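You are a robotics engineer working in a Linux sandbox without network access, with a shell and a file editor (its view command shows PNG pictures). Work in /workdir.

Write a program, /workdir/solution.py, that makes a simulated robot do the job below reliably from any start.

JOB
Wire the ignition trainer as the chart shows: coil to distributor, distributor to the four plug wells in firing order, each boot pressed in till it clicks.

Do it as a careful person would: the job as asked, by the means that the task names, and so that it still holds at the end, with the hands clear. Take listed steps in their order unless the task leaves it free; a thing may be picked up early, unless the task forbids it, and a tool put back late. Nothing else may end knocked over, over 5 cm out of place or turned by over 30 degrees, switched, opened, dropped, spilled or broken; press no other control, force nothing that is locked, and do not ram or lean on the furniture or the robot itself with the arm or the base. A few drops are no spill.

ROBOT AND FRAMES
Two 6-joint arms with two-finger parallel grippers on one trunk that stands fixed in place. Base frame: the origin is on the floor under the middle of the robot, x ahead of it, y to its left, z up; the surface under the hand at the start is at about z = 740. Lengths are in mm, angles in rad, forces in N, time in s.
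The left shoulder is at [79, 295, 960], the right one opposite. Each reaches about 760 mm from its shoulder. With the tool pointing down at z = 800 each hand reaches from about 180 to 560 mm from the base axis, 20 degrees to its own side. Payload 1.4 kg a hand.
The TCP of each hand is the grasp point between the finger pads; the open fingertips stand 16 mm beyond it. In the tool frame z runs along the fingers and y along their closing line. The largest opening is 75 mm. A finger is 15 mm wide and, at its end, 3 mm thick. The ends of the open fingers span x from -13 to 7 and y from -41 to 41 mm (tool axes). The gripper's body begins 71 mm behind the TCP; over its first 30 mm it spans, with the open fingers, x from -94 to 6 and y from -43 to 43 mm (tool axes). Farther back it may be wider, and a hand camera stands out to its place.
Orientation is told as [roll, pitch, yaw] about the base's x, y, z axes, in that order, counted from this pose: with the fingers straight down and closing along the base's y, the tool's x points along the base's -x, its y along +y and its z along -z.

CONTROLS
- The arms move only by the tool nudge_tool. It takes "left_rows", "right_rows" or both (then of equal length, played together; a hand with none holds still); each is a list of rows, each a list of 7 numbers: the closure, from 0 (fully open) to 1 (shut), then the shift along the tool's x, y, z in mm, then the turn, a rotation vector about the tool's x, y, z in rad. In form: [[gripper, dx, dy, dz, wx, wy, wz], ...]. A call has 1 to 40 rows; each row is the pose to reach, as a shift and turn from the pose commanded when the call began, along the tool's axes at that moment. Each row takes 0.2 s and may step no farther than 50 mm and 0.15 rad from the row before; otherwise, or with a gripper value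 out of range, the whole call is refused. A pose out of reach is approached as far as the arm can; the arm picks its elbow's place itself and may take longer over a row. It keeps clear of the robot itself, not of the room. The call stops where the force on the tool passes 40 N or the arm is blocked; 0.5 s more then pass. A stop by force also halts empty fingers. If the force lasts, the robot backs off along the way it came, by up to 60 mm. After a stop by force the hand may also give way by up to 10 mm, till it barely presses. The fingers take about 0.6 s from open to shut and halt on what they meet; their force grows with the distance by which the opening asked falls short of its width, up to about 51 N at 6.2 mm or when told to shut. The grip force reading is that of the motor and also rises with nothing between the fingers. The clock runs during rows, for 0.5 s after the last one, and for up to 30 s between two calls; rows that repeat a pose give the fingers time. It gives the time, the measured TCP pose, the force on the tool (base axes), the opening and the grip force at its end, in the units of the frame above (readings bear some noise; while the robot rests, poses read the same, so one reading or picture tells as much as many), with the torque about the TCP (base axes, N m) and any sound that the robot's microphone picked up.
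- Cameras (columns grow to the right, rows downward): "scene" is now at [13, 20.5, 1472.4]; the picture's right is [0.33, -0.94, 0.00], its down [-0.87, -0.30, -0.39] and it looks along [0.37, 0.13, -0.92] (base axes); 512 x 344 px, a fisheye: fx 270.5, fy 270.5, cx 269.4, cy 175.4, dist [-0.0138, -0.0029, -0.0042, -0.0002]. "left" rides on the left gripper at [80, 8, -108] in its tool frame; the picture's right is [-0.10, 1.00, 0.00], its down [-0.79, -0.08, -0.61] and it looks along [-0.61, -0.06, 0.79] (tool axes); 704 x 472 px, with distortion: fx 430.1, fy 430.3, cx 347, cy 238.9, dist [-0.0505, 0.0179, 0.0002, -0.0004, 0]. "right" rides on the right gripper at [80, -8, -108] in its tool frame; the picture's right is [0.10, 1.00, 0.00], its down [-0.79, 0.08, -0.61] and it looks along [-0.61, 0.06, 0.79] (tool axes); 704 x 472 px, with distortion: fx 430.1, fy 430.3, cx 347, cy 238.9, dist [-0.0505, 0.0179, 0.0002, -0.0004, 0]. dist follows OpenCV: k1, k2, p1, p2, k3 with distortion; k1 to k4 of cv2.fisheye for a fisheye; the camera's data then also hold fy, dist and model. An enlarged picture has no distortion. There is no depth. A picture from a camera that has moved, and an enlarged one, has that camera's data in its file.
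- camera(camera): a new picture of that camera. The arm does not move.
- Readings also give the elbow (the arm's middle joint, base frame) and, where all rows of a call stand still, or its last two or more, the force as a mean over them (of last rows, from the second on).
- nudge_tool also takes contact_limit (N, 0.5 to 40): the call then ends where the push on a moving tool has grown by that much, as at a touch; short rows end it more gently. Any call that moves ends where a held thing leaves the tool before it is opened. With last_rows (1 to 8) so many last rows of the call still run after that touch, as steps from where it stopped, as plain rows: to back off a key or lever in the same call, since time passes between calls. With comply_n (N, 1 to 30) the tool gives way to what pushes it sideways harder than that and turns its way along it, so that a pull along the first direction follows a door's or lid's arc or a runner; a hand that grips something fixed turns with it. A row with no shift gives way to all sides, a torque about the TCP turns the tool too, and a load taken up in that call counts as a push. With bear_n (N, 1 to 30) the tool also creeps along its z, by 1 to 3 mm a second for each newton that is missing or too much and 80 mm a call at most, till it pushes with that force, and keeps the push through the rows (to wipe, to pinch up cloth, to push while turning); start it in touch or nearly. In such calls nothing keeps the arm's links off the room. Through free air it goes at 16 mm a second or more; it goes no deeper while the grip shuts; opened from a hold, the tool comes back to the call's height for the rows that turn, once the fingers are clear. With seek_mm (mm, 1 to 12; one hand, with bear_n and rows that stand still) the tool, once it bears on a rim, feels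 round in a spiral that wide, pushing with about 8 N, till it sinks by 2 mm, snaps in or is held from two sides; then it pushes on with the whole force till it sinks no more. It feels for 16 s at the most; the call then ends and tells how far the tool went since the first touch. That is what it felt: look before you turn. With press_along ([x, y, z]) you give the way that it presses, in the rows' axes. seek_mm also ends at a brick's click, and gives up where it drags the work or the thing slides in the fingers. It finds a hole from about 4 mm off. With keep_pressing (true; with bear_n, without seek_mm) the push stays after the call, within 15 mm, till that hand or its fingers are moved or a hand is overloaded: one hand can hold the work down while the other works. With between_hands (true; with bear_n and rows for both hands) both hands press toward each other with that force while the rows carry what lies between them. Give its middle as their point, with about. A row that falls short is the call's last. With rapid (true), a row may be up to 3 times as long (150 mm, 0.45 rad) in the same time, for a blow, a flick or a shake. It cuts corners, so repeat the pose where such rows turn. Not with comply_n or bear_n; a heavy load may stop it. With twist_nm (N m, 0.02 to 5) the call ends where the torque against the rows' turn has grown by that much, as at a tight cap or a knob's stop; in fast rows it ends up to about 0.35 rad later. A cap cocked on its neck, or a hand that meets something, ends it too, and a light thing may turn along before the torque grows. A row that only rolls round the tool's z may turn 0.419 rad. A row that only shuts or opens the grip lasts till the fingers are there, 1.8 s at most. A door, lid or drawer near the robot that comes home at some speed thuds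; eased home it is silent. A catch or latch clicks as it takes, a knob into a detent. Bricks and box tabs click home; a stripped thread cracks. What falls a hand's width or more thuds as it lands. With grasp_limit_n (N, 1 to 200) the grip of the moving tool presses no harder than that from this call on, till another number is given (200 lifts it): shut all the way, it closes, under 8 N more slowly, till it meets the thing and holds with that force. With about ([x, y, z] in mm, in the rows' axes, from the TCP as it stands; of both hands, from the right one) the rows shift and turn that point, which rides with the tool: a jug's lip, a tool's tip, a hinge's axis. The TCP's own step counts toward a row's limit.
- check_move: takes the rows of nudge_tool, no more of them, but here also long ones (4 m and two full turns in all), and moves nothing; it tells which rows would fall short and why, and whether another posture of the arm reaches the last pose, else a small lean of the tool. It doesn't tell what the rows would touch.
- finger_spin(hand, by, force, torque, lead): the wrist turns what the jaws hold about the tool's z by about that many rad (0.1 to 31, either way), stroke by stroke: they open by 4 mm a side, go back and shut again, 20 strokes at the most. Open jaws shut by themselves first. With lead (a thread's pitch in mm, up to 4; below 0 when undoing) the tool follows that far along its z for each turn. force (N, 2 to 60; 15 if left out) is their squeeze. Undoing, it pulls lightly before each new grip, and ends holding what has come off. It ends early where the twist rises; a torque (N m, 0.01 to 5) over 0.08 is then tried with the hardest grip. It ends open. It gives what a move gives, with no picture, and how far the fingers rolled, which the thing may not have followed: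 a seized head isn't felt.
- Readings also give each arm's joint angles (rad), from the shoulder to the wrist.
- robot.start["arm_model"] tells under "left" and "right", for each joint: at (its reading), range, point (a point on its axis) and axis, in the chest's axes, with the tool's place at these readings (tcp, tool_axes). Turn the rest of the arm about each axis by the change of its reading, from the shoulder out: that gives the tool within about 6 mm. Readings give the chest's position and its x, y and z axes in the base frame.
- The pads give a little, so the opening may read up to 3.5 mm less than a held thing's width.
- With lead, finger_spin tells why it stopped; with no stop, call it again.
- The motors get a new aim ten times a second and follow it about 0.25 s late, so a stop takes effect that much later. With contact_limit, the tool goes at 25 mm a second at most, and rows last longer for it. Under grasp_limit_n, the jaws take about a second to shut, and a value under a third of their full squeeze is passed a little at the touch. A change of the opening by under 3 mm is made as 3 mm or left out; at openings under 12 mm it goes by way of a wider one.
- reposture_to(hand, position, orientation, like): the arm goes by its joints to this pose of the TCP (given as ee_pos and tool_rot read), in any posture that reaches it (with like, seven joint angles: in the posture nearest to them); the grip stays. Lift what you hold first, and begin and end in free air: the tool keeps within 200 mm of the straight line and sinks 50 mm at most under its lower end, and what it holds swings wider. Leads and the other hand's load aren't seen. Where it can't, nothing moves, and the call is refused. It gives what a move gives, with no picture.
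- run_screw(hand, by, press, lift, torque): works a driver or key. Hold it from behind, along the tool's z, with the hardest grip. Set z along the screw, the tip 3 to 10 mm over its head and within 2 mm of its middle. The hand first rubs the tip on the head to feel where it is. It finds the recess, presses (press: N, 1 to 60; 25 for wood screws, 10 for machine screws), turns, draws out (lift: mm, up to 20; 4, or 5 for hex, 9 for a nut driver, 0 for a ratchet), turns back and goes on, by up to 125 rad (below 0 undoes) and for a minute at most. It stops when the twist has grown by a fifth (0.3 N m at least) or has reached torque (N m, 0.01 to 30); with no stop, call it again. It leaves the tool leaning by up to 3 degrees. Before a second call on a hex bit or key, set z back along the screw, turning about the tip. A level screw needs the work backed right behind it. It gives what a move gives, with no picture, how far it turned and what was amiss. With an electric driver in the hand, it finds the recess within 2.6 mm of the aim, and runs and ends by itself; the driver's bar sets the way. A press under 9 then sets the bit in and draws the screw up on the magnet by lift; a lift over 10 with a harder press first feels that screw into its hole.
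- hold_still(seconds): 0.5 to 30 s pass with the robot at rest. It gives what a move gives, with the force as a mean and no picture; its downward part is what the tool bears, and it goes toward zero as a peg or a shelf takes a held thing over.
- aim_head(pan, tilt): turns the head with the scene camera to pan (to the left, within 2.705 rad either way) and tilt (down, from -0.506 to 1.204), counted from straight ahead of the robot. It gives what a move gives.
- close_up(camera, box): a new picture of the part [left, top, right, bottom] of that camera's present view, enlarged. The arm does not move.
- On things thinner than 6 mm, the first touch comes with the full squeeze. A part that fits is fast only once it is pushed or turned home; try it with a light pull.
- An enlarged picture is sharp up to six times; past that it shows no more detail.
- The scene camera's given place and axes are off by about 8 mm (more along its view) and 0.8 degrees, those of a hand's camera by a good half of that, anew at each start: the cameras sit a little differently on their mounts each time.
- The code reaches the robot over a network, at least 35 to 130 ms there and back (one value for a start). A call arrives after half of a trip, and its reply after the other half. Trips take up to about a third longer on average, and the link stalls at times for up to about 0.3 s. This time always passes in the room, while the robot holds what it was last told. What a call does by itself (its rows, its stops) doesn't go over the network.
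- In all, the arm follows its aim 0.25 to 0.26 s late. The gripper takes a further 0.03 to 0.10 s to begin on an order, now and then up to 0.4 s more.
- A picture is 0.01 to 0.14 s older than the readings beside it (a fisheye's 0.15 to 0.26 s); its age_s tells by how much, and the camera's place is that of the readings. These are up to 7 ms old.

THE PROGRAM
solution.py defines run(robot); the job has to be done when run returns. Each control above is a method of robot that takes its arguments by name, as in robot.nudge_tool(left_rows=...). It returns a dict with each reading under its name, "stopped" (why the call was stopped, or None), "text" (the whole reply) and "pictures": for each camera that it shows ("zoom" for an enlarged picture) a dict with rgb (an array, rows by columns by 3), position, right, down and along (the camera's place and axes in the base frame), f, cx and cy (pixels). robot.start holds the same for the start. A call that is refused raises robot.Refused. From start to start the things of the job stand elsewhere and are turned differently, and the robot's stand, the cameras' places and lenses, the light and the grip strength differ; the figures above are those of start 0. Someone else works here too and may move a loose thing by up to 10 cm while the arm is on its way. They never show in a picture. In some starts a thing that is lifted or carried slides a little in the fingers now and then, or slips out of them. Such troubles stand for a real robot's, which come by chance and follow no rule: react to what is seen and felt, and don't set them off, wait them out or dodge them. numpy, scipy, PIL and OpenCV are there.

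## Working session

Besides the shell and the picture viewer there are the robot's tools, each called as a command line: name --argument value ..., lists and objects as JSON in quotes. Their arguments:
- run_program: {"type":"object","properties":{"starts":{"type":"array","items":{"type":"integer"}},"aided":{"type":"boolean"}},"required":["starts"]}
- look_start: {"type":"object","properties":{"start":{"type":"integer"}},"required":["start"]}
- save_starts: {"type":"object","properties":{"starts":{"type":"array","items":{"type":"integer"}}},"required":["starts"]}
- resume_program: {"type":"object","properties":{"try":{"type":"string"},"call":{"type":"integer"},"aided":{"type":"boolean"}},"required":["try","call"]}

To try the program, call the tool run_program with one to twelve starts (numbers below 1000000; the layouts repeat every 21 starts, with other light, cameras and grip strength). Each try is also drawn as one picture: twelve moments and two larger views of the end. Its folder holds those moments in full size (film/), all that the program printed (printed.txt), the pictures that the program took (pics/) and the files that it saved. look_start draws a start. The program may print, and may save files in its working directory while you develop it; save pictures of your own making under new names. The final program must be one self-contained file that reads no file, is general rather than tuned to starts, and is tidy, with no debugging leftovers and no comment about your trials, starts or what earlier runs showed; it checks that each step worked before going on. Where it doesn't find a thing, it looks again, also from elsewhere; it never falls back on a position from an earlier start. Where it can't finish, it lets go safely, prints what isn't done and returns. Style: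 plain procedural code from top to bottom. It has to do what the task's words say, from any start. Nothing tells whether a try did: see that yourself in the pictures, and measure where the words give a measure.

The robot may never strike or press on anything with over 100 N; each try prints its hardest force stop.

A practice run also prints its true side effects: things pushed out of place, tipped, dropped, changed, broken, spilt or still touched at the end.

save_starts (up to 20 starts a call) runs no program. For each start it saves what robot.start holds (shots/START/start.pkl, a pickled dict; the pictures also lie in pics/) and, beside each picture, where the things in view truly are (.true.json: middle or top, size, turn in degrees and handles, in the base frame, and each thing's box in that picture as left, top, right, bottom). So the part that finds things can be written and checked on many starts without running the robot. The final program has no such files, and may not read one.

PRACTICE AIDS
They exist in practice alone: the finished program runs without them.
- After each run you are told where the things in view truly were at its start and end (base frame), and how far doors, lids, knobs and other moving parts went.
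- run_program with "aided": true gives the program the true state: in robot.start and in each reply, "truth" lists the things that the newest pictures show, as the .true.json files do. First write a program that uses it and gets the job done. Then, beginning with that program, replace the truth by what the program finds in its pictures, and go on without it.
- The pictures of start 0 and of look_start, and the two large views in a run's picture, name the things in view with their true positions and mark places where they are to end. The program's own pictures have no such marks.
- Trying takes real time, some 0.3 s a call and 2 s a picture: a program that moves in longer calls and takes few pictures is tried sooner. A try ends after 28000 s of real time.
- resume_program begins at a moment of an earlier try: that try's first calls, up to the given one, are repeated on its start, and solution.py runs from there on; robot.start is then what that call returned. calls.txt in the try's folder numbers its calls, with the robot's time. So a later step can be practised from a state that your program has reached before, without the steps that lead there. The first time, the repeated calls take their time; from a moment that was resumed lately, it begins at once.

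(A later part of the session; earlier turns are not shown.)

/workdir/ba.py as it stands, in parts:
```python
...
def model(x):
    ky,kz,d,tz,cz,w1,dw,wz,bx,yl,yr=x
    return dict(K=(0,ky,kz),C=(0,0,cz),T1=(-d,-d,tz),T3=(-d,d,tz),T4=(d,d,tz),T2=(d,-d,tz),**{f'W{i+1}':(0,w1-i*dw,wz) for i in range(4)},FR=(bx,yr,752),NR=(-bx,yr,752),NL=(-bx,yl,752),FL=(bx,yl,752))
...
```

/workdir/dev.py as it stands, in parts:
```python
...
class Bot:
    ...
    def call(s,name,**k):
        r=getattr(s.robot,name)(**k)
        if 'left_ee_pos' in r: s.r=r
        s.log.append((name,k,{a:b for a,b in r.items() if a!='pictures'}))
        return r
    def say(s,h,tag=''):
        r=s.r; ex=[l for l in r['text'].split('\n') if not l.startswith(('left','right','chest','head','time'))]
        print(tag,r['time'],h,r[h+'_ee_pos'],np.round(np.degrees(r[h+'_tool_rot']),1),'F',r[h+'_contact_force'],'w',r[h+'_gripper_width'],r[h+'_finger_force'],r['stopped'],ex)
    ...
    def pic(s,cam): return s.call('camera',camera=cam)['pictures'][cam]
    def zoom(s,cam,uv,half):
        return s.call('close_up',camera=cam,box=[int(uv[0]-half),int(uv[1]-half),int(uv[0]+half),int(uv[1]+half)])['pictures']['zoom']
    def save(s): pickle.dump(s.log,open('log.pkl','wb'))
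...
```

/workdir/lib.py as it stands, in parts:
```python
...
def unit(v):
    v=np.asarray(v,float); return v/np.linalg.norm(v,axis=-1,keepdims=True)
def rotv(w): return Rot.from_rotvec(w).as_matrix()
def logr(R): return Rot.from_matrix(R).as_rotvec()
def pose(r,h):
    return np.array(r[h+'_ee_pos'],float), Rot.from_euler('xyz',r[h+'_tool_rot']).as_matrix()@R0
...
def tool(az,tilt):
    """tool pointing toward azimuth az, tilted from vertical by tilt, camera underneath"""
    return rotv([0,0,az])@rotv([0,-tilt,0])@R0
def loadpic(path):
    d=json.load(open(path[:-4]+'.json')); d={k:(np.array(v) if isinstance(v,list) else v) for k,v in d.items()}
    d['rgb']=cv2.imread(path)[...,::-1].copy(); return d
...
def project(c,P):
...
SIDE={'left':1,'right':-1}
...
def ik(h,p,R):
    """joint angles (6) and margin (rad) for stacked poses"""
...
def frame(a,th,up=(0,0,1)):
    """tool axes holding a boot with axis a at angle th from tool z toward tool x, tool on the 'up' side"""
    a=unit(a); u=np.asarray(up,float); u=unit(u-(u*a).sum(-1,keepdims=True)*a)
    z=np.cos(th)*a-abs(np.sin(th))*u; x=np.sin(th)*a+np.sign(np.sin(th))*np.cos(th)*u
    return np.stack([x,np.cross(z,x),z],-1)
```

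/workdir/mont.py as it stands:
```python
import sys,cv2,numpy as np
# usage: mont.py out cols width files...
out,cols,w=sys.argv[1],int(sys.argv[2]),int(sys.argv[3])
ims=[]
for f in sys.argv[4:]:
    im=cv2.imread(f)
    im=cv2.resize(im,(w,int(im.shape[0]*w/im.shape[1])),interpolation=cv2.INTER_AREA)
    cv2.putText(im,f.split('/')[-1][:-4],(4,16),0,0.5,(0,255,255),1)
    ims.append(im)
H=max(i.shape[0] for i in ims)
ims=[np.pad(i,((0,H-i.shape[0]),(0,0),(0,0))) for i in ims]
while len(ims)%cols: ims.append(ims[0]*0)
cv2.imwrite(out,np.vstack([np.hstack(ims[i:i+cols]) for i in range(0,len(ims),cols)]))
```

run_program --starts '[1]'

```text
start 1: the program ran to its end; ended at 51 s after 40 calls; force stops 1, the hardest at 42 N; side effects: none; picture: runs/007_start1/film.png
truly, at the start (base frame, mm): blue coil lead middle [386.0, 318.0, 745.0]; short boot middle [382.0, 466.0, 749.0], turned 2.0 degrees; short boot middle [389.0, 171.0, 749.0], turned -179.0 degrees; shortest red lead middle [375.0, -79.0, 745.0]; short boot middle [368.0, 89.0, 749.0], turned 4.0 degrees; long boot middle [384.0, -257.0, 749.0], turned -177.0 degrees; short red lead middle [342.0, 118.0, 745.0]; short boot middle [346.0, 330.0, 749.0], turned 5.0 degrees; long boot middle [337.0, -105.0, 749.0], turned 152.0 degrees; long red lead middle [308.0, 80.0, 744.0]; short boot middle [308.0, 353.0, 749.0], turned 2.0 degrees; long boot middle [308.0, -203.0, 749.0], turned 180.0 degrees; longest red lead middle [261.0, 176.0, 744.0]; short boot middle [273.0, 498.0, 749.0], turned 98.0 degrees; long boot middle [248.0, -157.0, 749.0], turned -2.0 degrees
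truly, at the end (base frame, mm): blue coil lead middle [386.0, 318.0, 745.0]; short boot middle [382.0, 466.0, 749.0], turned 2.0 degrees; short boot middle [389.0, 171.0, 749.0], turned -179.0 degrees; shortest red lead middle [375.0, -79.0, 745.0]; short boot middle [368.0, 89.0, 749.0], turned 4.0 degrees; long boot middle [384.0, -257.0, 749.0], turned -177.0 degrees; short red lead middle [343.0, 117.0, 745.0]; short boot middle [346.0, 330.0, 749.0], turned 170.0 degrees; long boot middle [337.0, -106.0, 749.0], turned -1.0 degrees; long red lead middle [308.0, 80.0, 744.0]; short boot middle [308.0, 353.0, 749.0], turned 2.0 degrees; long boot middle [308.0, -203.0, 749.0], turned 180.0 degrees; longest red lead middle [261.0, 176.0, 744.0]; long boot middle [248.0, -157.0, 749.0], turned -2.0 degrees; wiring chart middle [765.0, -2.0, 873.0], turned -102.0 degrees
0, -260, 0]  30.4 dp [-1.3  0.5  2.4] qc [ 716  395 2128 -252 2253  488] err [  0 -13  12  -8  -3  -1] F [-3.7, 4.5, 0.1] 
[0, 0, -60]    31.4 dp [ 2.6 -3.1  6.7] qc [ 716  572 2175 -476 2253  488] err [  0 -12 -13  15  -2   1] F [-0.1, -0.4, 2.6] 
[0, 0, -10]    32.3 dp [ 1.7 -2.4  5.5] qc [ 716  605 2177 -511 2253  488] err [  1 -13  -9  17  -2   1] F [-0.3, -0.2, 2.2] 
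[0, 0, -10]    33.3 dp [ 4.2 -4.3 10. ] qc [ 716  639 2178 -546 2253  488] err [  1 -18  -9   0   2   1] F [-1.8, 1.6, 5.3] 
[0, 0, -10]    34.2 dp [ 8.1 -5.4 17.7] qc [ 716  674 2177 -579 2253  488] err [  1 -28  -8 -18  14   1] F [-2.5, 1.3, 5.8] 
[0, 0, -10]    35.2 dp [12.  -6.7 25.3] qc [ 716  709 2174 -612 2253  488] err [  3 -39  -6 -37  28   1] F [-4.3, 2.6, 7.6] 
[0, 0, -10]    36.1 dp [12.9 -7.2 33.9] qc [ 716  745 2170 -644 2253  488] err [ 10 -54  -2 -45  56  -5] F [-11.7, 2.5, 16.2] 
[0, 0, -10]    37.1 dp [14.4 -8.5 43.2] qc [ 716  781 2164 -674 2253  488] err [ 19 -69   2 -59  86  -8] F [-12.6, 4.9, 15.9] 
[0, 0, -10]    38.1 dp [16.  -9.8 52.2] qc [ 716  818 2157 -704 2253  488] err [ 28 -81   7 -80 114 -17] F [-15.4, 5.0, 20.0] 
[0, 0, -10]    39.0 dp [ 17.2 -11.   61.4] qc [ 716  855 2148 -732 2253  488] err [  33 -101   11  -85  133  -25] F [-21.2, 7.5, 25.8] 
[0, 0, -10]    40.0 dp [ 18.8 -12.2  76.8] qc [ 716  892 2137 -759 2253  488] err [  40 -140   17  -68  154  -46] F [1.0, -1.3, 2.2] stopped in row 2 (left hand): the force on the tool passed its limit at 42 N (the readings are from after the stop); the commanded pose is now the measured one
[0, 0, -10]    41.0 dp [ 19.3 -13.7  85.5] qc [ 716  930 2125 -784 2253  488] err [  38 -174   27  -49  142  -50] F [-5.5, 3.7, 10.2] 
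[0, 0, -10]    42.0 dp [ 20.9 -18.5  94.1] qc [ 716  968 2112 -809 2253  488] err [  38 -202   28  -29  119  -80] F [-10.1, 5.4, 18.3] 
[0, 0, -10]    42.9 dp [ 22.2 -23.  103.5] qc [ 716 1006 2097 -831 2253  488] err [  43 -229   29  -12  112 -111] F [-12.1, 4.6, 27.4] 
[0, 0, 30]     44.9 dp [ 20.4 -15.9  76.4] qc [ 716  892 2137 -759 2253  488] err [  38 -135   10  -74  135  -60] F [0.6, -0.2, 1.4] 
[0, 0, 30]     46.8 dp [ 13.5 -11.9  66.2] qc [ 716  781 2164 -674 2253  488] err [  41 -120   14  -66  136  -29] F [2.7, -1.3, -2.7] 
[0, 0, 30]     48.8 dp [ 8.7 -9.8 66.4] qc [ 716  674 2177 -579 2253  488] err [  45 -126   19  -62  142  -24] F [2.4, -2.1, -2.6] 
[0, 0, 30]     50.8 dp [ 3.2 -8.4 64.8] qc [ 716  572 2175 -476 2253  488] err [  54 -129   22  -55  150  -15] F [2.1, -0.1, -2.2]
```

```bash
cd /workdir; cut -c1-200 $(ls -d runs/* | tail -1)/printed.txt
```

```text
 4.4 left [402.2, 328.0, 899.9] [ -0.5 -59.5   5.9] F [5.6, -0.7, -0.2] w 74.9 0.0 None []
start          4.4 dp [ 2.2 -2.  -0.1] qc [ -81 -233 2724 -397 1587    9] err [  4  11 -15  11  -2   5] F [5.6, -0.7, -0.2] 
hold           7.0 dp [ 0.9 -1.4 -2. ] qc [ -81 -233 2724 -397 1587    9] err [ 2 11 -8 10 -4  3] F [2.4, -0.9, -0.2] 
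hold           12.5 dp [ 0.6 -1.3 -2.2] qc [ -81 -233 2724 -397 1587    9] err [ 1 11 -8 10 -4  3] F [3.4, -0.5, -0.5] 
[30, 0, 0]     13.8 dp [-5.3 -0.1 -3.5] qc [ -72  -99 2620 -427 1595   14] err [ -5 -11  14  12 -10   0] F [-3.6, -0.4, 0.4] 
[-3, 0, 0]     14.5 dp [-2.4  0.1 -3.4] qc [ -72 -112 2631 -425 1595   14] err [ -5   2   3  10 -10   0] F [-1.2, 0.3, -0.5] 
[-3, 0, 0]     15.3 dp [ 0.8  0.4 -2.1] qc [ -73 -124 2642 -423 1594   13] err [-6 11 -8  6 -9 -1] F [3.0, -1.0, 2.0] 
[-3, 0, 0]     16.1 dp [ 0.7  0.  -1.9] qc [ -74 -137 2652 -420 1593   13] err [-3 11 -6  3 -8 -1] F [3.2, 0.0, -1.1] 
[-3, 0, 0]     16.8 dp [ 1.7  0.5 -1.1] qc [ -75 -150 2663 -418 1592   12] err [-5 10 -8  1 -7  0] F [2.5, -0.7, -0.5] 
[-18, 0, 0]    17.6 dp [3.8 0.3 1.4] qc [ -81 -233 2724 -397 1587    9] err [ -3  13  -8 -13  -6   1] F [4.6, -1.1, -0.5] 
[0, 30, 0]     18.3 dp [-0.3 -1.1  2. ] qc [-215 -212 2708 -399 1471  -58] err [  2 -10   8  -9  -1   4] F [-2.9, -2.5, 0.3] 
[0, -3, 0]     19.1 dp [-0.2  1.1  1.8] qc [-202 -215 2710 -399 1482  -51] err [ -9  -7   6  -9 -12  -3] F [-2.7, -0.5, 0.6] 
[0, -3, 0]     19.8 dp [0.4 0.7 1.9] qc [-189 -217 2713 -399 1494  -45] err [ -6  -5   3  -9 -12  -6] F [-1.4, 0.5, -0.4] 
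[0, -3, 0]     20.6 dp [1.  1.5 1.6] qc [-176 -220 2715 -399 1505  -38] err [ -9  -2   1  -9 -14  -7] F [-1.6, 0.2, -0.6] 
[0, -21, 0]    21.4 dp [2.9 1.8 1.6] qc [ -81 -233 2724 -397 1587    9] err [-12   8  -7  -8 -16  -7] F [3.5, 2.0, -2.7] 
[0, 0, 30]     22.1 dp [-1.3  1.1 -5.2] qc [ -81 -331 2644 -219 1587    9] err [ -8  12  11 -13 -13  -7] F [-0.8, 1.0, -3.9] 
[0, 0, -5]     22.9 dp [-0.7  0.9  0.3] qc [ -81 -317 2659 -247 1587    9] err [-5 -4 -3 10 -4 -4] F [-0.5, 1.4, 1.7] 
[0, 0, -5]     23.6 dp [1.7 1.3 4.4] qc [ -81 -302 2672 -275 1587    9] err [ -5  -5 -12  11  -4  -4] F [-0.3, 0.9, 2.3] 
[0, 0, -5]     24.4 dp [0.6 0.9 3.3] qc [ -81 -286 2686 -305 1587    9] err [-3 -9 -9 15 -2 -4] F [0.3, -0.4, 2.6] 
[0, 0, -15]    25.1 dp [1.1 0.9 3.5] qc [ -81 -233 2724 -397 1587    9] err [-3 -8 -8 13  0 -4] F [-0.9, 0.5, 4.1] 
[0, 0, -30]    25.9 dp [1.3 0.8 4.1] qc [ -81  -96 2788 -597 1587    9] err [ -1 -14  -9  21   0  -2] F [-2.1, 0.7, 2.7] 
hold           28.4 dp [1.3 0.7 4. ] qc [ -81  -96 2788 -597 1587    9] err [ -1 -14  -9  21   0  -2] F [0.3, 0.0, 3.2] 
[60, -260, 0]  30.4 dp [-1.3  0.5  2.4] qc [ 716  395 2128 -252 2253  488] err [  0 -13  12  -8  -3  -1] F [-3.7, 4.5, 0.1] 
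[0, 0, -60]    31.4 dp [ 2.6 -3.1  6.7] qc [ 716  572 2175 -476 2253  488] err [  0 -12 -13  15  -2   1] F [-0.1, -0.4, 2.6] 
[0, 0, -10]    32.3 dp [ 1.7 -2.4  5.5] qc [ 716  605 2177 -511 2253  488] err [  1 -13  -9  17  -2   1] F [-0.3, -0.2, 2.2] 
[0, 0, -10]    33.3 dp [ 4.2 -4.3 10. ] qc [ 716  639 2178 -546 2253  488] err [  1 -18  -9   0   2   1] F [-1.8, 1.6, 5.3] 
[0, 0, -10]    34.2 dp [ 8.1 -5.4 17.7] qc [ 716  674 2177 -579 2253  488] err [  1 -28  -8 -18  14   1] F [-2.5, 1.3, 5.8] 
[0, 0, -10]    35.2 dp [12.  -6.7 25.3] qc [ 716  709 2174 -612 2253  488] err [  3 -39  -6 -37  28   1] F [-4.3, 2.6, 7.6] 
[0, 0, -10]    36.1 dp [12.9 -7.2 33.9] qc [ 716  745 2170 -644 2253  488] err [ 10 -54  -2 -45  56  -5] F [-11.7, 2.5, 16.2] 
[0, 0, -10]    37.1 dp [14.4 -8.5 43.2] qc [ 716  781 2164 -674 2253  488] err [ 19 -69   2 -59  86  -8] F [-12.6, 4.9, 15.9] 
[0, 0, -10]    38.1 dp [16.  -9.8 52.2] qc [ 716  818 2157 -704 2253  488] err [ 28 -81   7 -80 114 -17] F [-15.4, 5.0, 20.0] 
[0, 0, -10]    39.0 dp [ 17.2 -11.   61.4] qc [ 716  855 2148 -732 2253  488] err [  33 -101   11  -85  133  -25] F [-21.2, 7.5, 25.8] 
[0, 0, -10]    40.0 dp [ 18.8 -12.2  76.8] qc [ 716  892 2137 -759 2253  488] err [  40 -140   17  -68  154  -46] F [1.0, -1.3, 2.2] stopped in row 2 (left hand): the force on the tool passed its limi
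[0, 0, -10]    41.0 dp [ 19.3 -13.7  85.5] qc [ 716  930 2125 -784 2253  488] err [  38 -174   27  -49  142  -50] F [-5.5, 3.7, 10.2] 
[0, 0, -10]    42.0 dp [ 20.9 -18.5  94.1] qc [ 716  968 2112 -809 2253  488] err [  38 -202   28  -29  119  -80] F [-10.1, 5.4, 18.3] 
[0, 0, -10]    42.9 dp [ 22.2 -23.  103.5] qc [ 716 1006 2097 -831 2253  488] err [  43 -229   29  -12  112 -111] F [-12.1, 4.6, 27.4] 
[0, 0, 30]     44.9 dp [ 20.4 -15.9  76.4] qc [ 716  892 2137 -759 2253  488] err [  38 -135   10  -74  135  -60] F [0.6, -0.2, 1.4] 
[0, 0, 30]     46.8 dp [ 13.5 -11.9  66.2] qc [ 716  781 2164 -674 2253  488] err [  41 -120   14  -66  136  -29] F [2.7, -1.3, -2.7] 
[0, 0, 30]     48.8 dp [ 8.7 -9.8 66.4] qc [ 716  674 2177 -579 2253  488] err [  45 -126   19  -62  142  -24] F [2.4, -2.1, -2.6] 
[0, 0, 30]     50.8 dp [ 3.2 -8.4 64.8] qc [ 716  572 2175 -476 2253  488] err [  54 -129   22  -55  150  -15] F [2.1, -0.1, -2.2] 
```

```bash
cd /workdir; cat >> lib.py <<'E'
def chain(h,q):
    """tool pose, joint points and axes for six joint angles"""
    s=SIDE[h]; R=rotv([0,0,-s*q[0]]); p=np.array([60,300.*s,960]); P=[p];A=[-s*R[:,2]]
    p=p+R@[20,0,0]
    for ang,link in ((q[1],[0,0,264]),(q[2]-np.pi/2,[245,0,60]),(q[3],[74,0,0])):
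        P.append(p);A.append(R[:,1]); R=R@rotv([0,ang,0]); p=p+R@link
    P.append(p);A.append(s*R[:,2]); R=R@rotv([0,0,s*(q[4]-np.pi/2)])
    P.append(p);A.append(-s*R[:,0]); R=R@rotv([-s*q[5],0,0])
    R=R@np.array([[0,0,1.],[0,1,0],[-1,0,0]])
    return p+R@[44,0,166.3],R,np.array(P),np.array(A)
def jac(h,q):
    p,R,P,A=chain(h,q); return np.vstack([np.cross(A,p-P).T,A.T])
def joints(r,h): return np.delete(np.array(r[h+'_joint angles'],float),2)
E
python3 - <<'E'
from lib import *
L=pickle.load(open('runs/007_start1/log.pkl','rb'))
h='left';p=np.array([400,330,900.]); R=tool(0.1,np.radians(60))
X=[];Y=[]
for n,k,r in L[1:]:
    if r['stopped']: break
    if n=='nudge_tool': p=p+R@k['left_rows'][-1][1:4]
    q=joints(r,h);qc=ik(h,p,R)[0];J=jac(h,q);J[:3]/=1000
    X.append(q-qc);Y.append(J.T@np.r_[r[h+'_contact_force'],r[h+'_moment']])
    if len(X)%8==0: print(np.round(chain(h,q)[0]-pose(r,h)[0],1),np.round(1000*(ik(h,*pose(r,h))[0]-q),1))
X=np.array(X);Y=np.array(Y)
for j in range(6):
    k=np.polyfit(X[:,j],Y[:,j],1);print(j,np.round(k,2),'resid mrad',np.round(np.std(Y[:,j]-np.polyval(k,X[:,j]))/k[0]*1000,1))
print(np.round(np.c_[X[-8:]*1000,Y[-8:]*100]).astype(int))
print(np.round(np.c_[X[:8]*1000,Y[:8]*100]).astype(int))
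E
```

```text
[-0.   0.2  0.3] [-0.5  1.3 -0.9  1.2 -2.   0.4]
[-0.1  0.2  0.1] [ 0.7  0.5  0.4 -1.3  0.4 -0.6]
[-0.2 -0.2  0.2] [-0.7  0.7 -0.7  0.3 -0.7 -0.8]
0 [52.87  0.17] resid mrad 6.9
1 [71.12 -0.18] resid mrad 9.2
2 [9.9e+01 8.0e-02] resid mrad 4.0
3 [ 4.78 -0.16] resid mrad 90.1
4 [12.62  0.11] resid mrad 14.1
5 [16.94 -0.02] resid mrad 5.0
[[   1  -13   -9   17   -2    1   20  -87  -52  -22    5   -7]
 [   1  -18   -9    0    2    1  -20 -178  -45  -21   42  -17]
 [   1  -28   -8  -18   14    1   13 -202  -52  -32   36  -15]
 [   3  -39   -6  -37   28    1   -6 -260  -33  -40   66   -9]
 [  10  -54   -2  -45   56   -5  178 -539  -55  -78   90  -25]
 [  19  -69    2  -59   86   -8   99 -495   31  -54  130  -31]
 [  28  -81    7  -80  114  -17  156 -643    0  -96  159  -31]
 [  33 -101   11  -85  133  -25  212 -750  114  -57  163  -44]]
[[   4   11  -15   11   -2    5   33  -13 -155  -71  -15   11]
 [   2   11   -8   10   -4    3   32   -3  -62  -29  -14    8]
 [   1   11   -8   10   -4    3   27    2  -81  -38  -12    2]
 [  -5  -11   14   12  -10    0    6   19  113   61   -3   -2]
 [  -5    2    3   10  -10    0  -18   34   66   37    9    1]
 [  -6   11   -8    6   -9   -1   44  -79 -161  -75  -20    9]
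 [  -3   11   -6    3   -8   -1   10   23  -57  -26   -6    3]
 [  -5   10   -8    1   -7    0   32    3  -59  -28  -15    5]]
```

```bash
cd /workdir
cat >> dev.py <<'E'
BAND=np.array([7,10,9,11,10,6])/1000
class Bot2(Bot):
    def __init__(s,robot):
        super().__init__(robot); s.cmd={h:pose(s.r,h) for h in SIDE}
        s.lead={h:np.array([-BAND,BAND]) for h in SIDE}
    def q(s,h): return ik(h,*pose(s.r,h))[0]
    def play(s,h,poses,step=40,astep=0.12,**k):
        p0,Ra=s.cmd[h]; path=[]; p,R=p0,Ra
        for p1,R1 in poses:
            w=logr(R.T@R1); n=int(max(1,np.ceil(np.linalg.norm(p1-p)/step),np.ceil(np.linalg.norm(w)/astep)))
            path+=[(p+(p1-p)*(i+1)/n,R@rotv(w*(i+1)/n)) for i in range(n)]; p,R=p1,R1
        for i in range(0,len(path),40):
            p0,Ra=s.cmd[h]
            r=s.call('nudge_tool',**{h+'_rows':[[float(s.g[h]),*map(float,Ra.T@(p-p0)),*map(float,logr(Ra.T@R))] for p,R in path[i:i+40]]},**k)
            s.cmd[h]=path[i:i+40][-1]
            if r['stopped']: s.say(h,'STOP'); s.cmd[h]=pose(r,h); break
        return r
    def go(s,h,p,R,g=None,**k):
        if g is not None: s.g[h]=g
        return s.play(h,[(np.array(p,float),R)],**k)
    def fine(s,h,p,R,n=3,tol=0.6,verbose=False):
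        qd=ik(h,np.array(p,float),R)[0]; L=s.lead[h]
        for i in range(n):
            q=s.q(h); d=qd-q; e=pose(s.r,h)[0]-p
            if np.linalg.norm(e)<tol and np.abs(d).max()<0.006: break
            mid=L.mean(0); add=np.where(d>0.001,L[1],np.where(d<-0.001,L[0],mid))
            s.play(h,[chain(h,qd+add)[:2]]*3+[chain(h,qd+mid)[:2]])
            q2=s.q(h); got=qd+add-q2
            for j in range(6):
                if abs(d[j])>0.001:
                    k=int(d[j]>0)
                    L[k,j]+=0.7*(got[j]-L[k,j])
            if verbose: print('  fine',i,np.round(pose(s.r,h)[0]-p,1),np.round((q2-qd)*1000).astype(int),np.round(L*1000).astype(int).tolist())
E
cat > solution.py <<'E'
import sys; sys.path.insert(0,'/workdir')
from dev import *
def run(robot):
    sys.stdout=open('log.txt','w')
    b=Bot2(robot)
    b.go('left',[200,520,1000],tool(0.3,0)); b.go('right',[200,-520,1000],tool(-0.3,0))
    b.call('aim_head',pan=0,tilt=1.1)
    c=b.pic('scene')
    for P in ([490,270,800],[490,60,780],[490,-130,780]): b.zoom('scene',project(c,P),42)
    for y in (380,60,-260): b.zoom('scene',project(c,[350,y,745]),85)
    h='left'
    def view(h,T,az,tilt,dist):
        R=tool(az,tilt); look=R@[-0.61,0,0.79]; p=np.array(T)-look*dist+look*134
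        if ik(h,p,R)[1]<0.02: print('skip',T,az,tilt); return
        b.go(h,p,R); b.fine(h,p,R,verbose=True); b.pic(h)
    D=[490,240,830]
    for az,tilt,dist in ((-0.2,0.1,260),(-0.9,0.2,240),(0.6,0.2,240),(0.5,0.6,230),(-0.2,0.6,220),(-0.8,0.6,230),(-1.4,-0.1,260)): view(h,D,az,tilt,dist)
    for az,tilt,dist in ((-0.9,0.2,260),(-0.2,0.3,260)): view(h,[490,60,800],az,tilt,dist)
    b.go(h,[400,300,950],tool(0,0.8)); p=np.array([420,260,900.]); R=tool(0,1.0); b.go(h,p,R)
    for d in ([0,0,0],[3,0,0],[-2,0,0],[0,2,0],[0,0,-5],[0,0,-5],[1,-1,0]):
        p=p+d; print(d); b.fine(h,p,R,verbose=True)
    b.pic(h)
    R=frame([0,1,0],np.radians(53)); b.go(h,[382,460,900],R,g=0);b.go(h,[382,460,790],R); b.pic(h); b.zoom(h,(347,170),80)
    b.go(h,[382,460,900],R); b.go('left',[200,520,1000],tool(0.3,0))
    h='right'
    for T in ([490,-100,800],[490,60,800]):
        for az,tilt,dist in ((0.3,0.1,280),(0.9,0.3,240),(-0.3,0.5,240),(0.3,0.7,220)): view(h,T,az,tilt,dist)
    b.go(h,[350,-260,950],tool(0.3,0.3))
    R=frame([0,-1,0],np.radians(53)); b.go(h,[384,-255,900],R,g=0);b.go(h,[384,-255,790],R); b.pic(h); b.zoom(h,(347,190),110)
    b.save(); sys.stdout.flush()
E
```

```text
(no output)
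```

run_program --starts '[1]'

```text
start 1: the program ran to its end; ended at 145 s after 118 calls; force stops 0; side effects: none; picture: runs/008_start1/film.png
truly, at the start (base frame, mm): blue coil lead middle [386.0, 318.0, 745.0]; short boot middle [382.0, 466.0, 749.0], turned 2.0 degrees; short boot middle [389.0, 171.0, 749.0], turned -179.0 degrees; shortest red lead middle [375.0, -79.0, 745.0]; short boot middle [368.0, 89.0, 749.0], turned 4.0 degrees; long boot middle [384.0, -257.0, 749.0], turned -177.0 degrees; short red lead middle [342.0, 118.0, 745.0]; short boot middle [346.0, 330.0, 749.0], turned 5.0 degrees; long boot middle [337.0, -105.0, 749.0], turned 152.0 degrees; long red lead middle [308.0, 80.0, 744.0]; short boot middle [308.0, 353.0, 749.0], turned 2.0 degrees; long boot middle [308.0, -203.0, 749.0], turned 180.0 degrees; longest red lead middle [261.0, 176.0, 744.0]; short boot middle [273.0, 498.0, 749.0], turned 98.0 degrees; long boot middle [248.0, -157.0, 749.0], turned -2.0 degrees
truly, at the end (base frame, mm): blue coil lead middle [386.0, 318.0, 745.0]; short boot middle [382.0, 466.0, 749.0], turned 2.0 degrees; short boot middle [389.0, 171.0, 749.0], turned -179.0 degrees; shortest red lead middle [375.0, -79.0, 745.0]; short boot middle [368.0, 89.0, 749.0], turned 4.0 degrees; long boot middle [384.0, -257.0, 749.0], turned -177.0 degrees; short red lead middle [342.0, 118.0, 745.0]; short boot middle [346.0, 330.0, 749.0], turned 5.0 degrees; long boot middle [337.0, -105.0, 749.0], turned 152.0 degrees; long red lead middle [308.0, 80.0, 744.0]; short boot middle [308.0, 353.0, 749.0], turned 2.0 degrees; long boot middle [308.0, -203.0, 749.0], turned 180.0 degrees; longest red lead middle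 [261.0, 176.0, 744.0]; short boot middle [273.0, 498.0, 749.0], turned 98.0 degrees; long boot middle [248.0, -157.0, 749.0], turned -2.0 degrees; thermostat carton middle [325.0, 735.0, 754.0], turned -84.0 degrees
```

```bash
cd /workdir; R=$(ls -d runs/* | tail -1); cut -c1-200 $R/log.txt | sed -n '1,8p;24,48p'; ls $R/pics/*.png | xargs -n1 basename | tr '\n' ' '
```

```text
  fine 0 [ 1.6  0.  -0.3] [ 1  0  0 -7  3  0] [[-7, -10, -9, -6, -10, -6], [7, 10, 9, 11, 8, 6]]
  fine 1 [-1.  -0.1 -0.3] [-1 -2  3  0 -3 -2] [[-7, -10, -9, -6, -8, -6], [7, 10, 9, 11, 8, 6]]
  fine 2 [-0.4  0.   0. ] [ 0 -2  2 -1  0  3] [[-7, -10, -11, -6, -8, -6], [7, 11, 9, 11, 8, 4]]
  fine 0 [ 0.5 -0.4  0.9] [ 2 -3  1 -2  2  1] [[-8, -10, -11, -5, -10, -6], [7, 13, 9, 11, 8, 4]]
  fine 1 [-1.3  0.6 -0. ] [-2  0 -1  6 -1  2] [[-7, -10, -11, -5, -9, -6], [7, 13, 9, 7, 8, 4]]
  fine 2 [-0.6 -0.2 -0. ] [ 0  1 -1  4 -2 -3] [[-7, -10, -11, -7, -9, -4], [7, 13, 9, 7, 8, 4]]
  fine 0 [-0.2  0.2 -0. ] [-1  1 -1  2 -2  0] [[-7, -10, -10, -7, -9, -4], [8, 12, 9, 5, 10, 4]]
  fine 0 [-0.4  0.  -1.5] [ 1  7 -4  6  3  5] [[-7, -15, -10, -11, -9, -8], [6, 12, 12, 5, 7, 4]]
[0, 0, 0]
  fine 0 [-1.3  0.8 -1.4] [-4 -1  3  2 -5 -5] [[-5, -18, -5, -12, -7, -6], [8, 13, 8, 6, 11, 9]]
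  fine 1 [-0.6 -0.1 -0.7] [ 1  0  3 -3  3  5] [[-5, -18, -7, -10, -7, -6], [7, 13, 8, 6, 8, 5]]
  fine 2 [-1.5 -0.7 -1.5] [ 0 -1  2  5 -7  0] [[-5, -18, -8, -10, -2, -6], [7, 13, 8, 3, 8, 5]]
[3, 0, 0]
  fine 0 [-0.9  0.  -1.3] [ 4  1  3 -2  8  0] [[-8, -18, -11, -9, -2, -6], [7, 12, 8, 3, 3, 5]]
  fine 1 [ 1.5 -0.4  3.7] [ 2 -6 -4  1  5  1] [[-10, -13, -8, -9, -5, -6], [7, 12, 8, 2, 3, 5]]
  fine 2 [ 0.6 -0.3  0.9] [ 0 -1 -2  1 -1  0] [[-10, -13, -8, -9, -5, -6], [7, 12, 10, 2, 3, 5]]
[-2, 0, 0]
  fine 0 [0.5 0.3 1.1] [-2 -2  1 -4 -1  0] [[-10, -12, -8, -9, -5, -6], [8, 12, 9, 2, 4, 5]]
  fine 1 [ 0.1 -0.1 -0.5] [ 2  2  0 -2  4  0] [[-10, -12, -8, -9, -5, -6], [7, 11, 9, 4, 1, 5]]
[0, 2, 0]
  fine 0 [ 0.1  0.1 -0.3] [ 1  2  0 -1  3  0] [[-10, -13, -8, -9, -7, -6], [7, 11, 9, 5, 1, 5]]
[0, 0, -5]
  fine 0 [-1.4  0.1 -1.4] [1 0 3 3 2 0] [[-11, -13, -8, -11, -9, -6], [7, 11, 7, 5, 1, 5]]
  fine 1 [ 0.4 -0.5  0.2] [ 0  1  1 -5 -3  0] [[-11, -13, -9, -7, -6, -6], [7, 11, 7, 5, 1, 5]]
  fine 2 [ 0.2 -0.3  0.1] [-1  0 -1  0 -4 -1] [[-11, -13, -8, -7, -6, -6], [7, 11, 7, 5, 3, 5]]
[0, 0, -5]
  fine 0 [-0.1  0.5  0.1] [-1 -1 -2  5  0 -1] [[-11, -13, -8, -10, -6, -6], [7, 11, 8, 5, 3, 5]]
[1, -1, 0]
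  fine 0 [-0.7  0.8 -1. ] [-2  0  2  0  0  3] [[-11, -13, -10, -11, -6, -6], [8, 11, 8, 5, 3, 3]]
  fine 1 [-0.8  0.1 -1. ] [-2  0  4 -4 -6 -2] [[-11, -13, -13, -11, -6, -5], [10, 11, 8, 5, 3, 3]]
  fine 2 [ 1.4 -1.4  1.7] [ 3  0 -5  1 -1  0] [[-11, -13, -9, -11, -6, -5], [8, 11, 8, 4, 4, 3]]
  fine 0 [-0.9 -0.9  1.1] [-1 -4  1  4 -1 -3] [[-7, -10, -10, -11, -10, -6], [8, 13, 9, 8, 10, 8]]
  fine 1 [0.5 0.1 0. ] [-1  1 -1  0  1  4] [[-7, -10, -9, -11, -10, -6], [8, 12, 9, 8, 10, 5]]
000_left.png 000_right.png 000_scene.png 005_scene.png 006_zoom.png 007_zoom.png 008_zoom.png 009_zoom.png 010_zoom.png 011_zoom.png 017_left.png 023_left.png 027_left.png 033_left.png 039_left.png 043_left.png 048_left.png 054_left.png 060_left.png 084_left.png 088_left.png 089_zoom.png 097_right.png 103_right.png 109_right.png 115_right.png 118_right.png 124_right.png 130_right.png 136_right.png 141_right.png 142_zoom.png 
```

```bash
cd /workdir; P=runs/008_start1/pics; python3 mont.py v/m.png 3 512 $P/089_zoom.png $P/142_zoom.png $P/006_zoom.png; cat $P/089_zoom.json $P/142_zoom.json
```

```text
{"position": [390.2, 457.4, 928.5], "right": [0.9958, -0.0822, -0.0416], "down": [-0.0812, -0.9963, 0.0271], "along": [-0.0437, -0.0235, -0.9987], "f": 1263.9, "cx": 351.7, "cy": 440.9, "age_s": 0.037}{"position": [391.0, -252.8, 928.6], "right": [-0.9963, -0.0698, 0.0507], "down": [-0.0683, 0.9972, 0.0303], "along": [-0.0526, 0.0267, -0.9983], "f": 918.4, "cx": 351.8, "cy": 342.6, "age_s": 0.026}
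```

View /workdir/v/m.png

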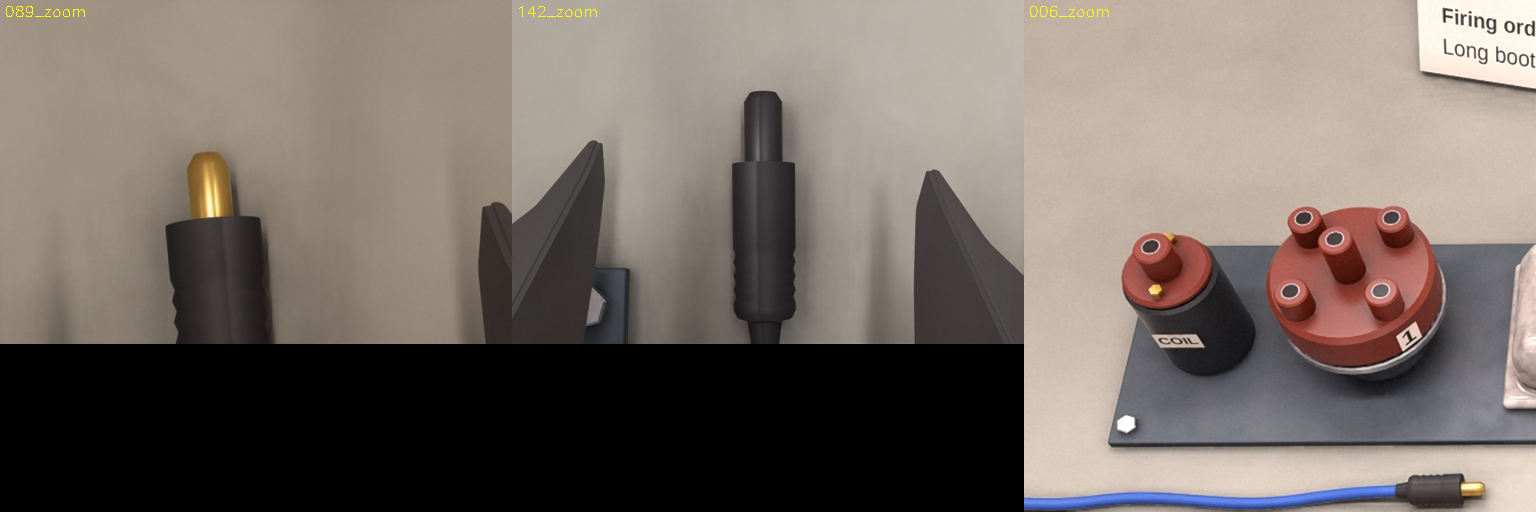

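```bash
cd /workdir
cat > edge.py <<'E'
from lib import *
UP=np.array([0,0,1.])
DARK,RED,BRASS,ANY=np.array([1,1,1])/3,np.array([-1,.5,.5]),np.array([-.5,-.5,1]),np.zeros(3)
def tones(c):
    if 'tones' not in c: c['tones']=np.log(cv2.GaussianBlur(c['rgb'].astype(np.float32),(0,0),0.8)+20)
    return c['tones']
def sample(im,uv):
    m=uv.astype(np.float32); sh=m.shape[:-1]; m=m.reshape(len(m),-1,2)
    return cv2.remap(im,m,None,cv2.INTER_LINEAR,borderMode=cv2.BORDER_REPLICATE).reshape(*sh,*im.shape[2:])
def pack(P,T,N,kind):
    return np.stack(np.broadcast_arrays(P,T,N,kind),1)
def circle(c,r,kind,n=16,a0=0,a1=2*np.pi,u=np.array([1.,0,0]),v=np.array([0,1.,0])):
    t=(a0+(a1-a0)*(np.arange(n)+.5)/n)[:,None]; N=np.cos(t)*u+np.sin(t)*v
    return pack(c+r*N,np.cos(t)*v-np.sin(t)*u,N,kind)
def flanks(eye,a,b,r,kind,n=5):
    ax=unit(b-a); v=eye-a; v=v-ax*(v@ax); s=r/np.linalg.norm(v); v=unit(v); u=np.cross(ax,v)
    C=a+(b-a)*np.linspace(0,1,n)[:,None]
    return np.concatenate([pack(C+r*N,ax,N,kind) for N in (s*v+np.sqrt(1-s*s)*u,s*v-np.sqrt(1-s*s)*u)])
def segment(a,b,N,kind,n):
    a,b=np.array(a,float),np.array(b,float)
    return pack(a+(b-a)*((np.arange(n)+.5)/n)[:,None],unit(b-a),np.array(N,float),kind)
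def drawn(c,E):
    uv=project(c,E[:,0]); t=project(c,E[:,0]+.2*E[:,1])-uv; o=project(c,E[:,0]+.2*E[:,2])-uv
    n=unit(np.stack([t[:,1],-t[:,0]],-1)+1e-9); n*=np.where((n*o).sum(-1)<0,-1,1)[:,None]
    H,W=c['rgb'].shape[:2]
    ok=(uv>3).all(1)&(uv<[W-4,H-4]).all(1)&((E[:,0]-c['position'])@c['along']>20)
    return uv,n,ok
def strength(c,uv,n,kind):
    im=tones(c); d=sample(im,uv+n)-sample(im,uv-n)
    return np.where(np.abs(kind).sum(-1)>0,(d*kind).sum(-1),np.linalg.norm(d,axis=-1)*.6)
def snap(c,E,reach):
    uv,n,ok=drawn(c,E); s=np.arange(-reach-.5,reach+.6,.5)
    g=strength(c,uv[:,None]+s[:,None]*n[:,None],n[:,None],E[:,None,3])
    peak=(g[:,1:-1]>=g[:,2:])&(g[:,1:-1]>g[:,:-2])
    i=np.argmax(peak*np.sqrt(np.maximum(g[:,1:-1],0))*np.exp(-.5*(s[1:-1]/reach)**2),1)+1; k=np.arange(len(i))
    a,b,d=g[k,i-1],g[k,i],g[k,i+1]
    off=s[i]+.25*np.clip((a-d)/np.minimum(a-2*b+d,-1e-6),-1,1)
    return uv+off[:,None]*n,n,ok*peak[k,i-1]*np.clip((b-.04)/.12,0,1)
def slide(c,E,reach,step=1.5):
    uv,n,ok=drawn(c,E); s=np.arange(-reach,reach+.1,step); D=np.stack(np.meshgrid(s,s),-1).reshape(-1,2)
    g=strength(c,uv[ok,None]+D,n[ok,None]*1.5,E[ok,None,3]); sc=np.clip(g,-.25,.25).mean(0)/.25
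    return D[sc.argmax()],sc.max()
def moved(c,e):
    tones(c); c=dict(c);Q=rotv(e[3:]);c['position']=c['position']+e[:3]
    for k in('right','down','along'):c[k]=Q@c[k]
    return c
def overlay(c,E,scale=1,extra=None):
    im=cv2.resize(c['rgb'][...,::-1],None,fx=scale,fy=scale,interpolation=cv2.INTER_CUBIC).copy(); uv,n,ok=drawn(c,E)
    for p in uv[ok]: cv2.circle(im,tuple(np.round(((p+.5)*scale-.5)*16).astype(int)),14,(0,255,0),-1,cv2.LINE_AA,4)
    return im
E
cat > ba2.py <<'E'
from edge import *
import glob
from scipy.optimize import least_squares
B='runs/008_start1/pics/'
names=['006_zoom','007_zoom','008_zoom']+[f.split('/')[-1][:-4] for f in sorted(glob.glob(B+'*left.png')+glob.glob(B+'*right.png')) if f.split('/')[-1][:3] not in('000','084','088','141')]
pics=[loadpic(B+n+'.png') for n in names]
S0=dict(ky=105,kz=844,d=25.46,tz=836,cz=850,w1=-125,dw=87,wz=802,rr=5.8,rw=6.3,px=70,yl=155,yr=-457,pz=746,rt=10,rk=11,kx=0,wx=0,cx=0,cy=0,rot=0)
def sockets(S):
    d=S['d']; Q=rotv([0,0,S['rot']/36])
    return np.array([(S['kx'],S['ky'],S['kz']),(S['cx'],S['cy'],S['cz'])]+[Q@(a*d,b*d,S['tz']) for a,b in((-1,-1),(1,-1),(-1,1),(1,1))]+[(S['wx'],S['w1']-i*S['dw'],S['wz']) for i in range(4)])
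def edges(S,t,eye,full=True):
    Q=rotv([0,0,t[2]]); o=np.array([t[0],t[1],0]); eye=Q.T@(eye-o); P=sockets(S)
    E=[circle(p,S['rr'],-RED) for p in P[:6]]+[circle(p,S['rw'],DARK) for p in P[6:]]
    if full:
        px,yl,yr,pz=S['px'],S['yl'],S['yr'],S['pz']
        E+=[segment((-px,yl,740),(-px,yr,740),(-1,0,0),DARK,30),segment((-px,yl,pz),(0,yl,pz),(0,1,0),DARK,6),segment((-px,yr,pz),(px,yr,pz),(0,-1,0),DARK,10)]
    E=np.concatenate(E); E[:,:3]=E[:,:3]@Q.T; E[:,0]+=o
    return E
keys=list(S0); t0=np.array([489.5,221.5,-.03])
E0=[]
for nm,c in zip(names,pics):
    # coarse: roll search + shift
    best=None
    for roll in ([0] if 'zoom' in nm else np.radians(np.arange(-5,5.1,1))):
      for dz in ([0] if 'zoom' in nm else np.arange(-18,19,6)):
        e=np.r_[c['along']*dz,c['along']*roll]; c2=moved(c,e); D,sc=slide(c2,edges(S0,t0,c['position']),45,3)
        if best is None or sc>best[0]: best=(sc,e,D)
    sc,e,D=best; e[3:]+=(-c['down']*D[0]+c['right']*D[1])/c['f']
    E0.append(e)
E0=np.array(E0); E0[:3]=E0[:3].mean(0)
x=np.r_[[S0[k] for k in keys],t0,E0[2:].ravel()]; nk=len(keys)
def views(x):
    S=dict(zip(keys,x)); e=x[nk+3:].reshape(-1,6)
    out=[]
    for i,c in enumerate(pics):
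        c=moved(c,e[max(0,i-2)]); out.append((c,edges(S,x[nk:nk+3],c['position'])))
    return out
x0=x.copy(); x0[nk+3:]=0
sig=np.r_[[3 if k not in('dw','wz') else 1e-3 if k=='wz' else .2 for k in keys],.01,.01,1e-4,[8]*3+[.02]*3,([15]*3+[.08]*3)*(len(pics)-3)]
for reach in (10,7,5,3,2,2):
    M=[snap(c,E,reach) for c,E in views(x)]
    def res(x): return np.concatenate([((project(c,E[:,0])-m[0])*m[1]).sum(1)*m[2]/.5 for (c,E),m in zip(views(x),M)]+[(x-x0)/sig*(1 if reach<4 else 3)])
    r=least_squares(res,x,loss='cauchy',f_scale=max(1,reach/2),x_scale=sig,max_nfev=6); x=r.x
print({k:round(float(v),2) for k,v in zip(keys,x)})
e=x[nk+3:].reshape(-1,6)
for nm,ee,(c,E) in zip(names[2:],e,views(x)[2:]):
    m=snap(c,E,2); d=((project(c,E[:,0])-m[0])*m[1]).sum(1)[m[2]>.5]
    print(nm,np.round(ee*[1,1,1,57.3,57.3,57.3],1),len(d),drawn(c,E)[2].sum(),np.round(np.median(np.abs(d)),2))
for nm,(c,E) in zip(names,views(x)): cv2.imwrite(f'v/o_{nm}.png',overlay(c,E))
pickle.dump((names[2:],e,dict(zip(keys,x))),open('ba2.pkl','wb'))
E
time python3 ba2.py
```

```text
{'ky': 103.41, 'kz': 844.23, 'd': 24.81, 'tz': 836.12, 'cz': 850.04, 'w1': -125.16, 'dw': 87.0, 'wz': 802.0, 'rr': 5.47, 'rw': 5.42, 'px': 70.29, 'yl': 154.87, 'yr': -457.75, 'pz': 746.5, 'rt': 10.0, 'rk': 11.0, 'kx': 0.11, 'wx': 0.2, 'cx': 0.01, 'cy': -0.0, 'rot': -0.05}
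008_zoom [ 1.8 -1.3 -1.8  0.1 -0.  -2. ] 47 53 0.89
017_left [ 5.7  1.3 -9.   1.8 -0.3 -0.2] 129 152 0.36
023_left [ 4.5 -6.5 -6.4  2.  -0.7 -0.2] 120 196 0.21
027_left [ -1.8   7.9 -11.4   1.4  -1.1  -0. ] 116 127 0.12
033_left [ 2.4  9.9 -3.6  0.5 -0.9  0.3] 70 121 0.33
039_left [ 5.3  1.8 -1.   0.7  0.2  0.8] 79 122 0.31
043_left [ 6.8 -5.8 -2.   1.4  0.4  0.1] 100 195 0.18
048_left [ -2.7 -10.5  -7.1   2.1  -2.6  -0.5] 152 152 0.32
054_left [ 2.7 -2.6 -5.1  1.9 -0.8 -0.5] 68 141 0.51
060_left [ 2.2  3.  -6.8  1.3 -0.4  0.3] 110 136 0.36
097_right [-6.4  3.1 11.4  1.7  2.3 -3.2] 67 120 0.31
103_right [-6.3 -0.9  5.8  2.7  4.3 -2.1] 56 195 0.62
109_right [-22.4  10.   10.8   1.2  -0.7  -3.1] 63 73 0.37
115_right [ 6.5  1.6  1.2  1.5 -1.9 -0.2] 29 94 0.79
118_right [-13.5   6.7  11.7   0.2   0.2  -3.6] 113 173 0.3
124_right [-5.8 -3.8  4.8  2.5  3.2 -2.1] 58 169 0.42
130_right [13.8 -2.3 -6.6  3.7  5.3  1.7] 30 111 0.47
136_right [-9.2 -3.2  2.8  0.7 -2.3 -1.9] 38 154 1.11
real	0m36.978s
user	0m38.430s
sys	0m1.247s
```

```bash
cd /workdir; sed -i 's/t0=np.array(\[489.5,221.5,-.03\])/t0=np.array([488,221.5,0.])/; s/ky=105/ky=103.5/; s/d=25.46/d=24.8/; s/rr=5.8/rr=5.6/; s/np.arange(-5,5.1,1)/np.arange(-6,6.1,1)/' ba2.py; python3 ba2.py | cut -c1-330; python3 mont.py v/m.png 3 520 v/o_006_zoom.png v/o_008_zoom.png v/o_039_left.png v/o_103_right.png v/o_115_right.png v/o_136_right.png
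```

```text
{'ky': 103.11, 'kz': 843.15, 'd': 24.79, 'tz': 835.43, 'cz': 849.27, 'w1': -124.91, 'dw': 87.22, 'wz': 802.0, 'rr': 5.45, 'rw': 5.6, 'px': 69.73, 'yl': 150.91, 'yr': -455.62, 'pz': 748.15, 'rt': 10.0, 'rk': 11.0, 'kx': 0.14, 'wx': 0.01, 'cx': -0.06, 'cy': 0.02, 'rot': -0.05}
008_zoom [  3.7 -13.8  -7.7   0.1  -0.4  -0.4] 53 53 0.16
017_left [  0.1  -2.7 -12.    1.5  -1.    1.4] 127 152 0.17
023_left [-1.2 -9.3 -8.9  1.7 -0.8  1.4] 120 196 0.21
027_left [ -2.1   4.7 -13.1   1.1  -1.5   1.5] 116 127 0.1
033_left [ 2.5  5.4 -5.8  0.3 -1.4  1.7] 71 121 0.24
039_left [ 4.1 -2.8 -5.   0.4 -0.4  2. ] 82 123 0.27
043_left [  1.6 -10.5  -4.    1.1   0.4   1.7] 100 195 0.16
048_left [ -3.2 -10.5  -8.5   1.9  -1.1   1.1] 129 152 0.18
054_left [-1.6 -7.9 -9.6  1.6 -1.6  1.6] 95 141 0.35
060_left [ 3.1 -1.1 -9.7  1.  -1.1  1.7] 110 136 0.25
097_right [-15.2   4.2   9.4   0.   -1.3  -2.3] 86 121 0.12
103_right [-20.1  -2.8   7.8   0.5  -1.7  -2. ] 71 197 0.19
109_right [-12.6  -2.9  23.3   3.2   1.7  -1. ] 23 72 1.3
115_right [-1.8  4.3 10.7  0.7 -0.7 -1.4] 39 98 0.73
118_right [-13.6   3.6   8.4  -0.1  -1.   -2.2] 112 173 0.09
124_right [-16.1  -6.1   6.7   1.   -0.8  -1.8] 79 169 0.37
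130_right [-19.4   5.4   3.4   1.   -2.1  -1.4] 97 149 0.31
136_right [-17.9  -4.9  13.7   1.1   1.7  -0.8] 78 159 0.32
```

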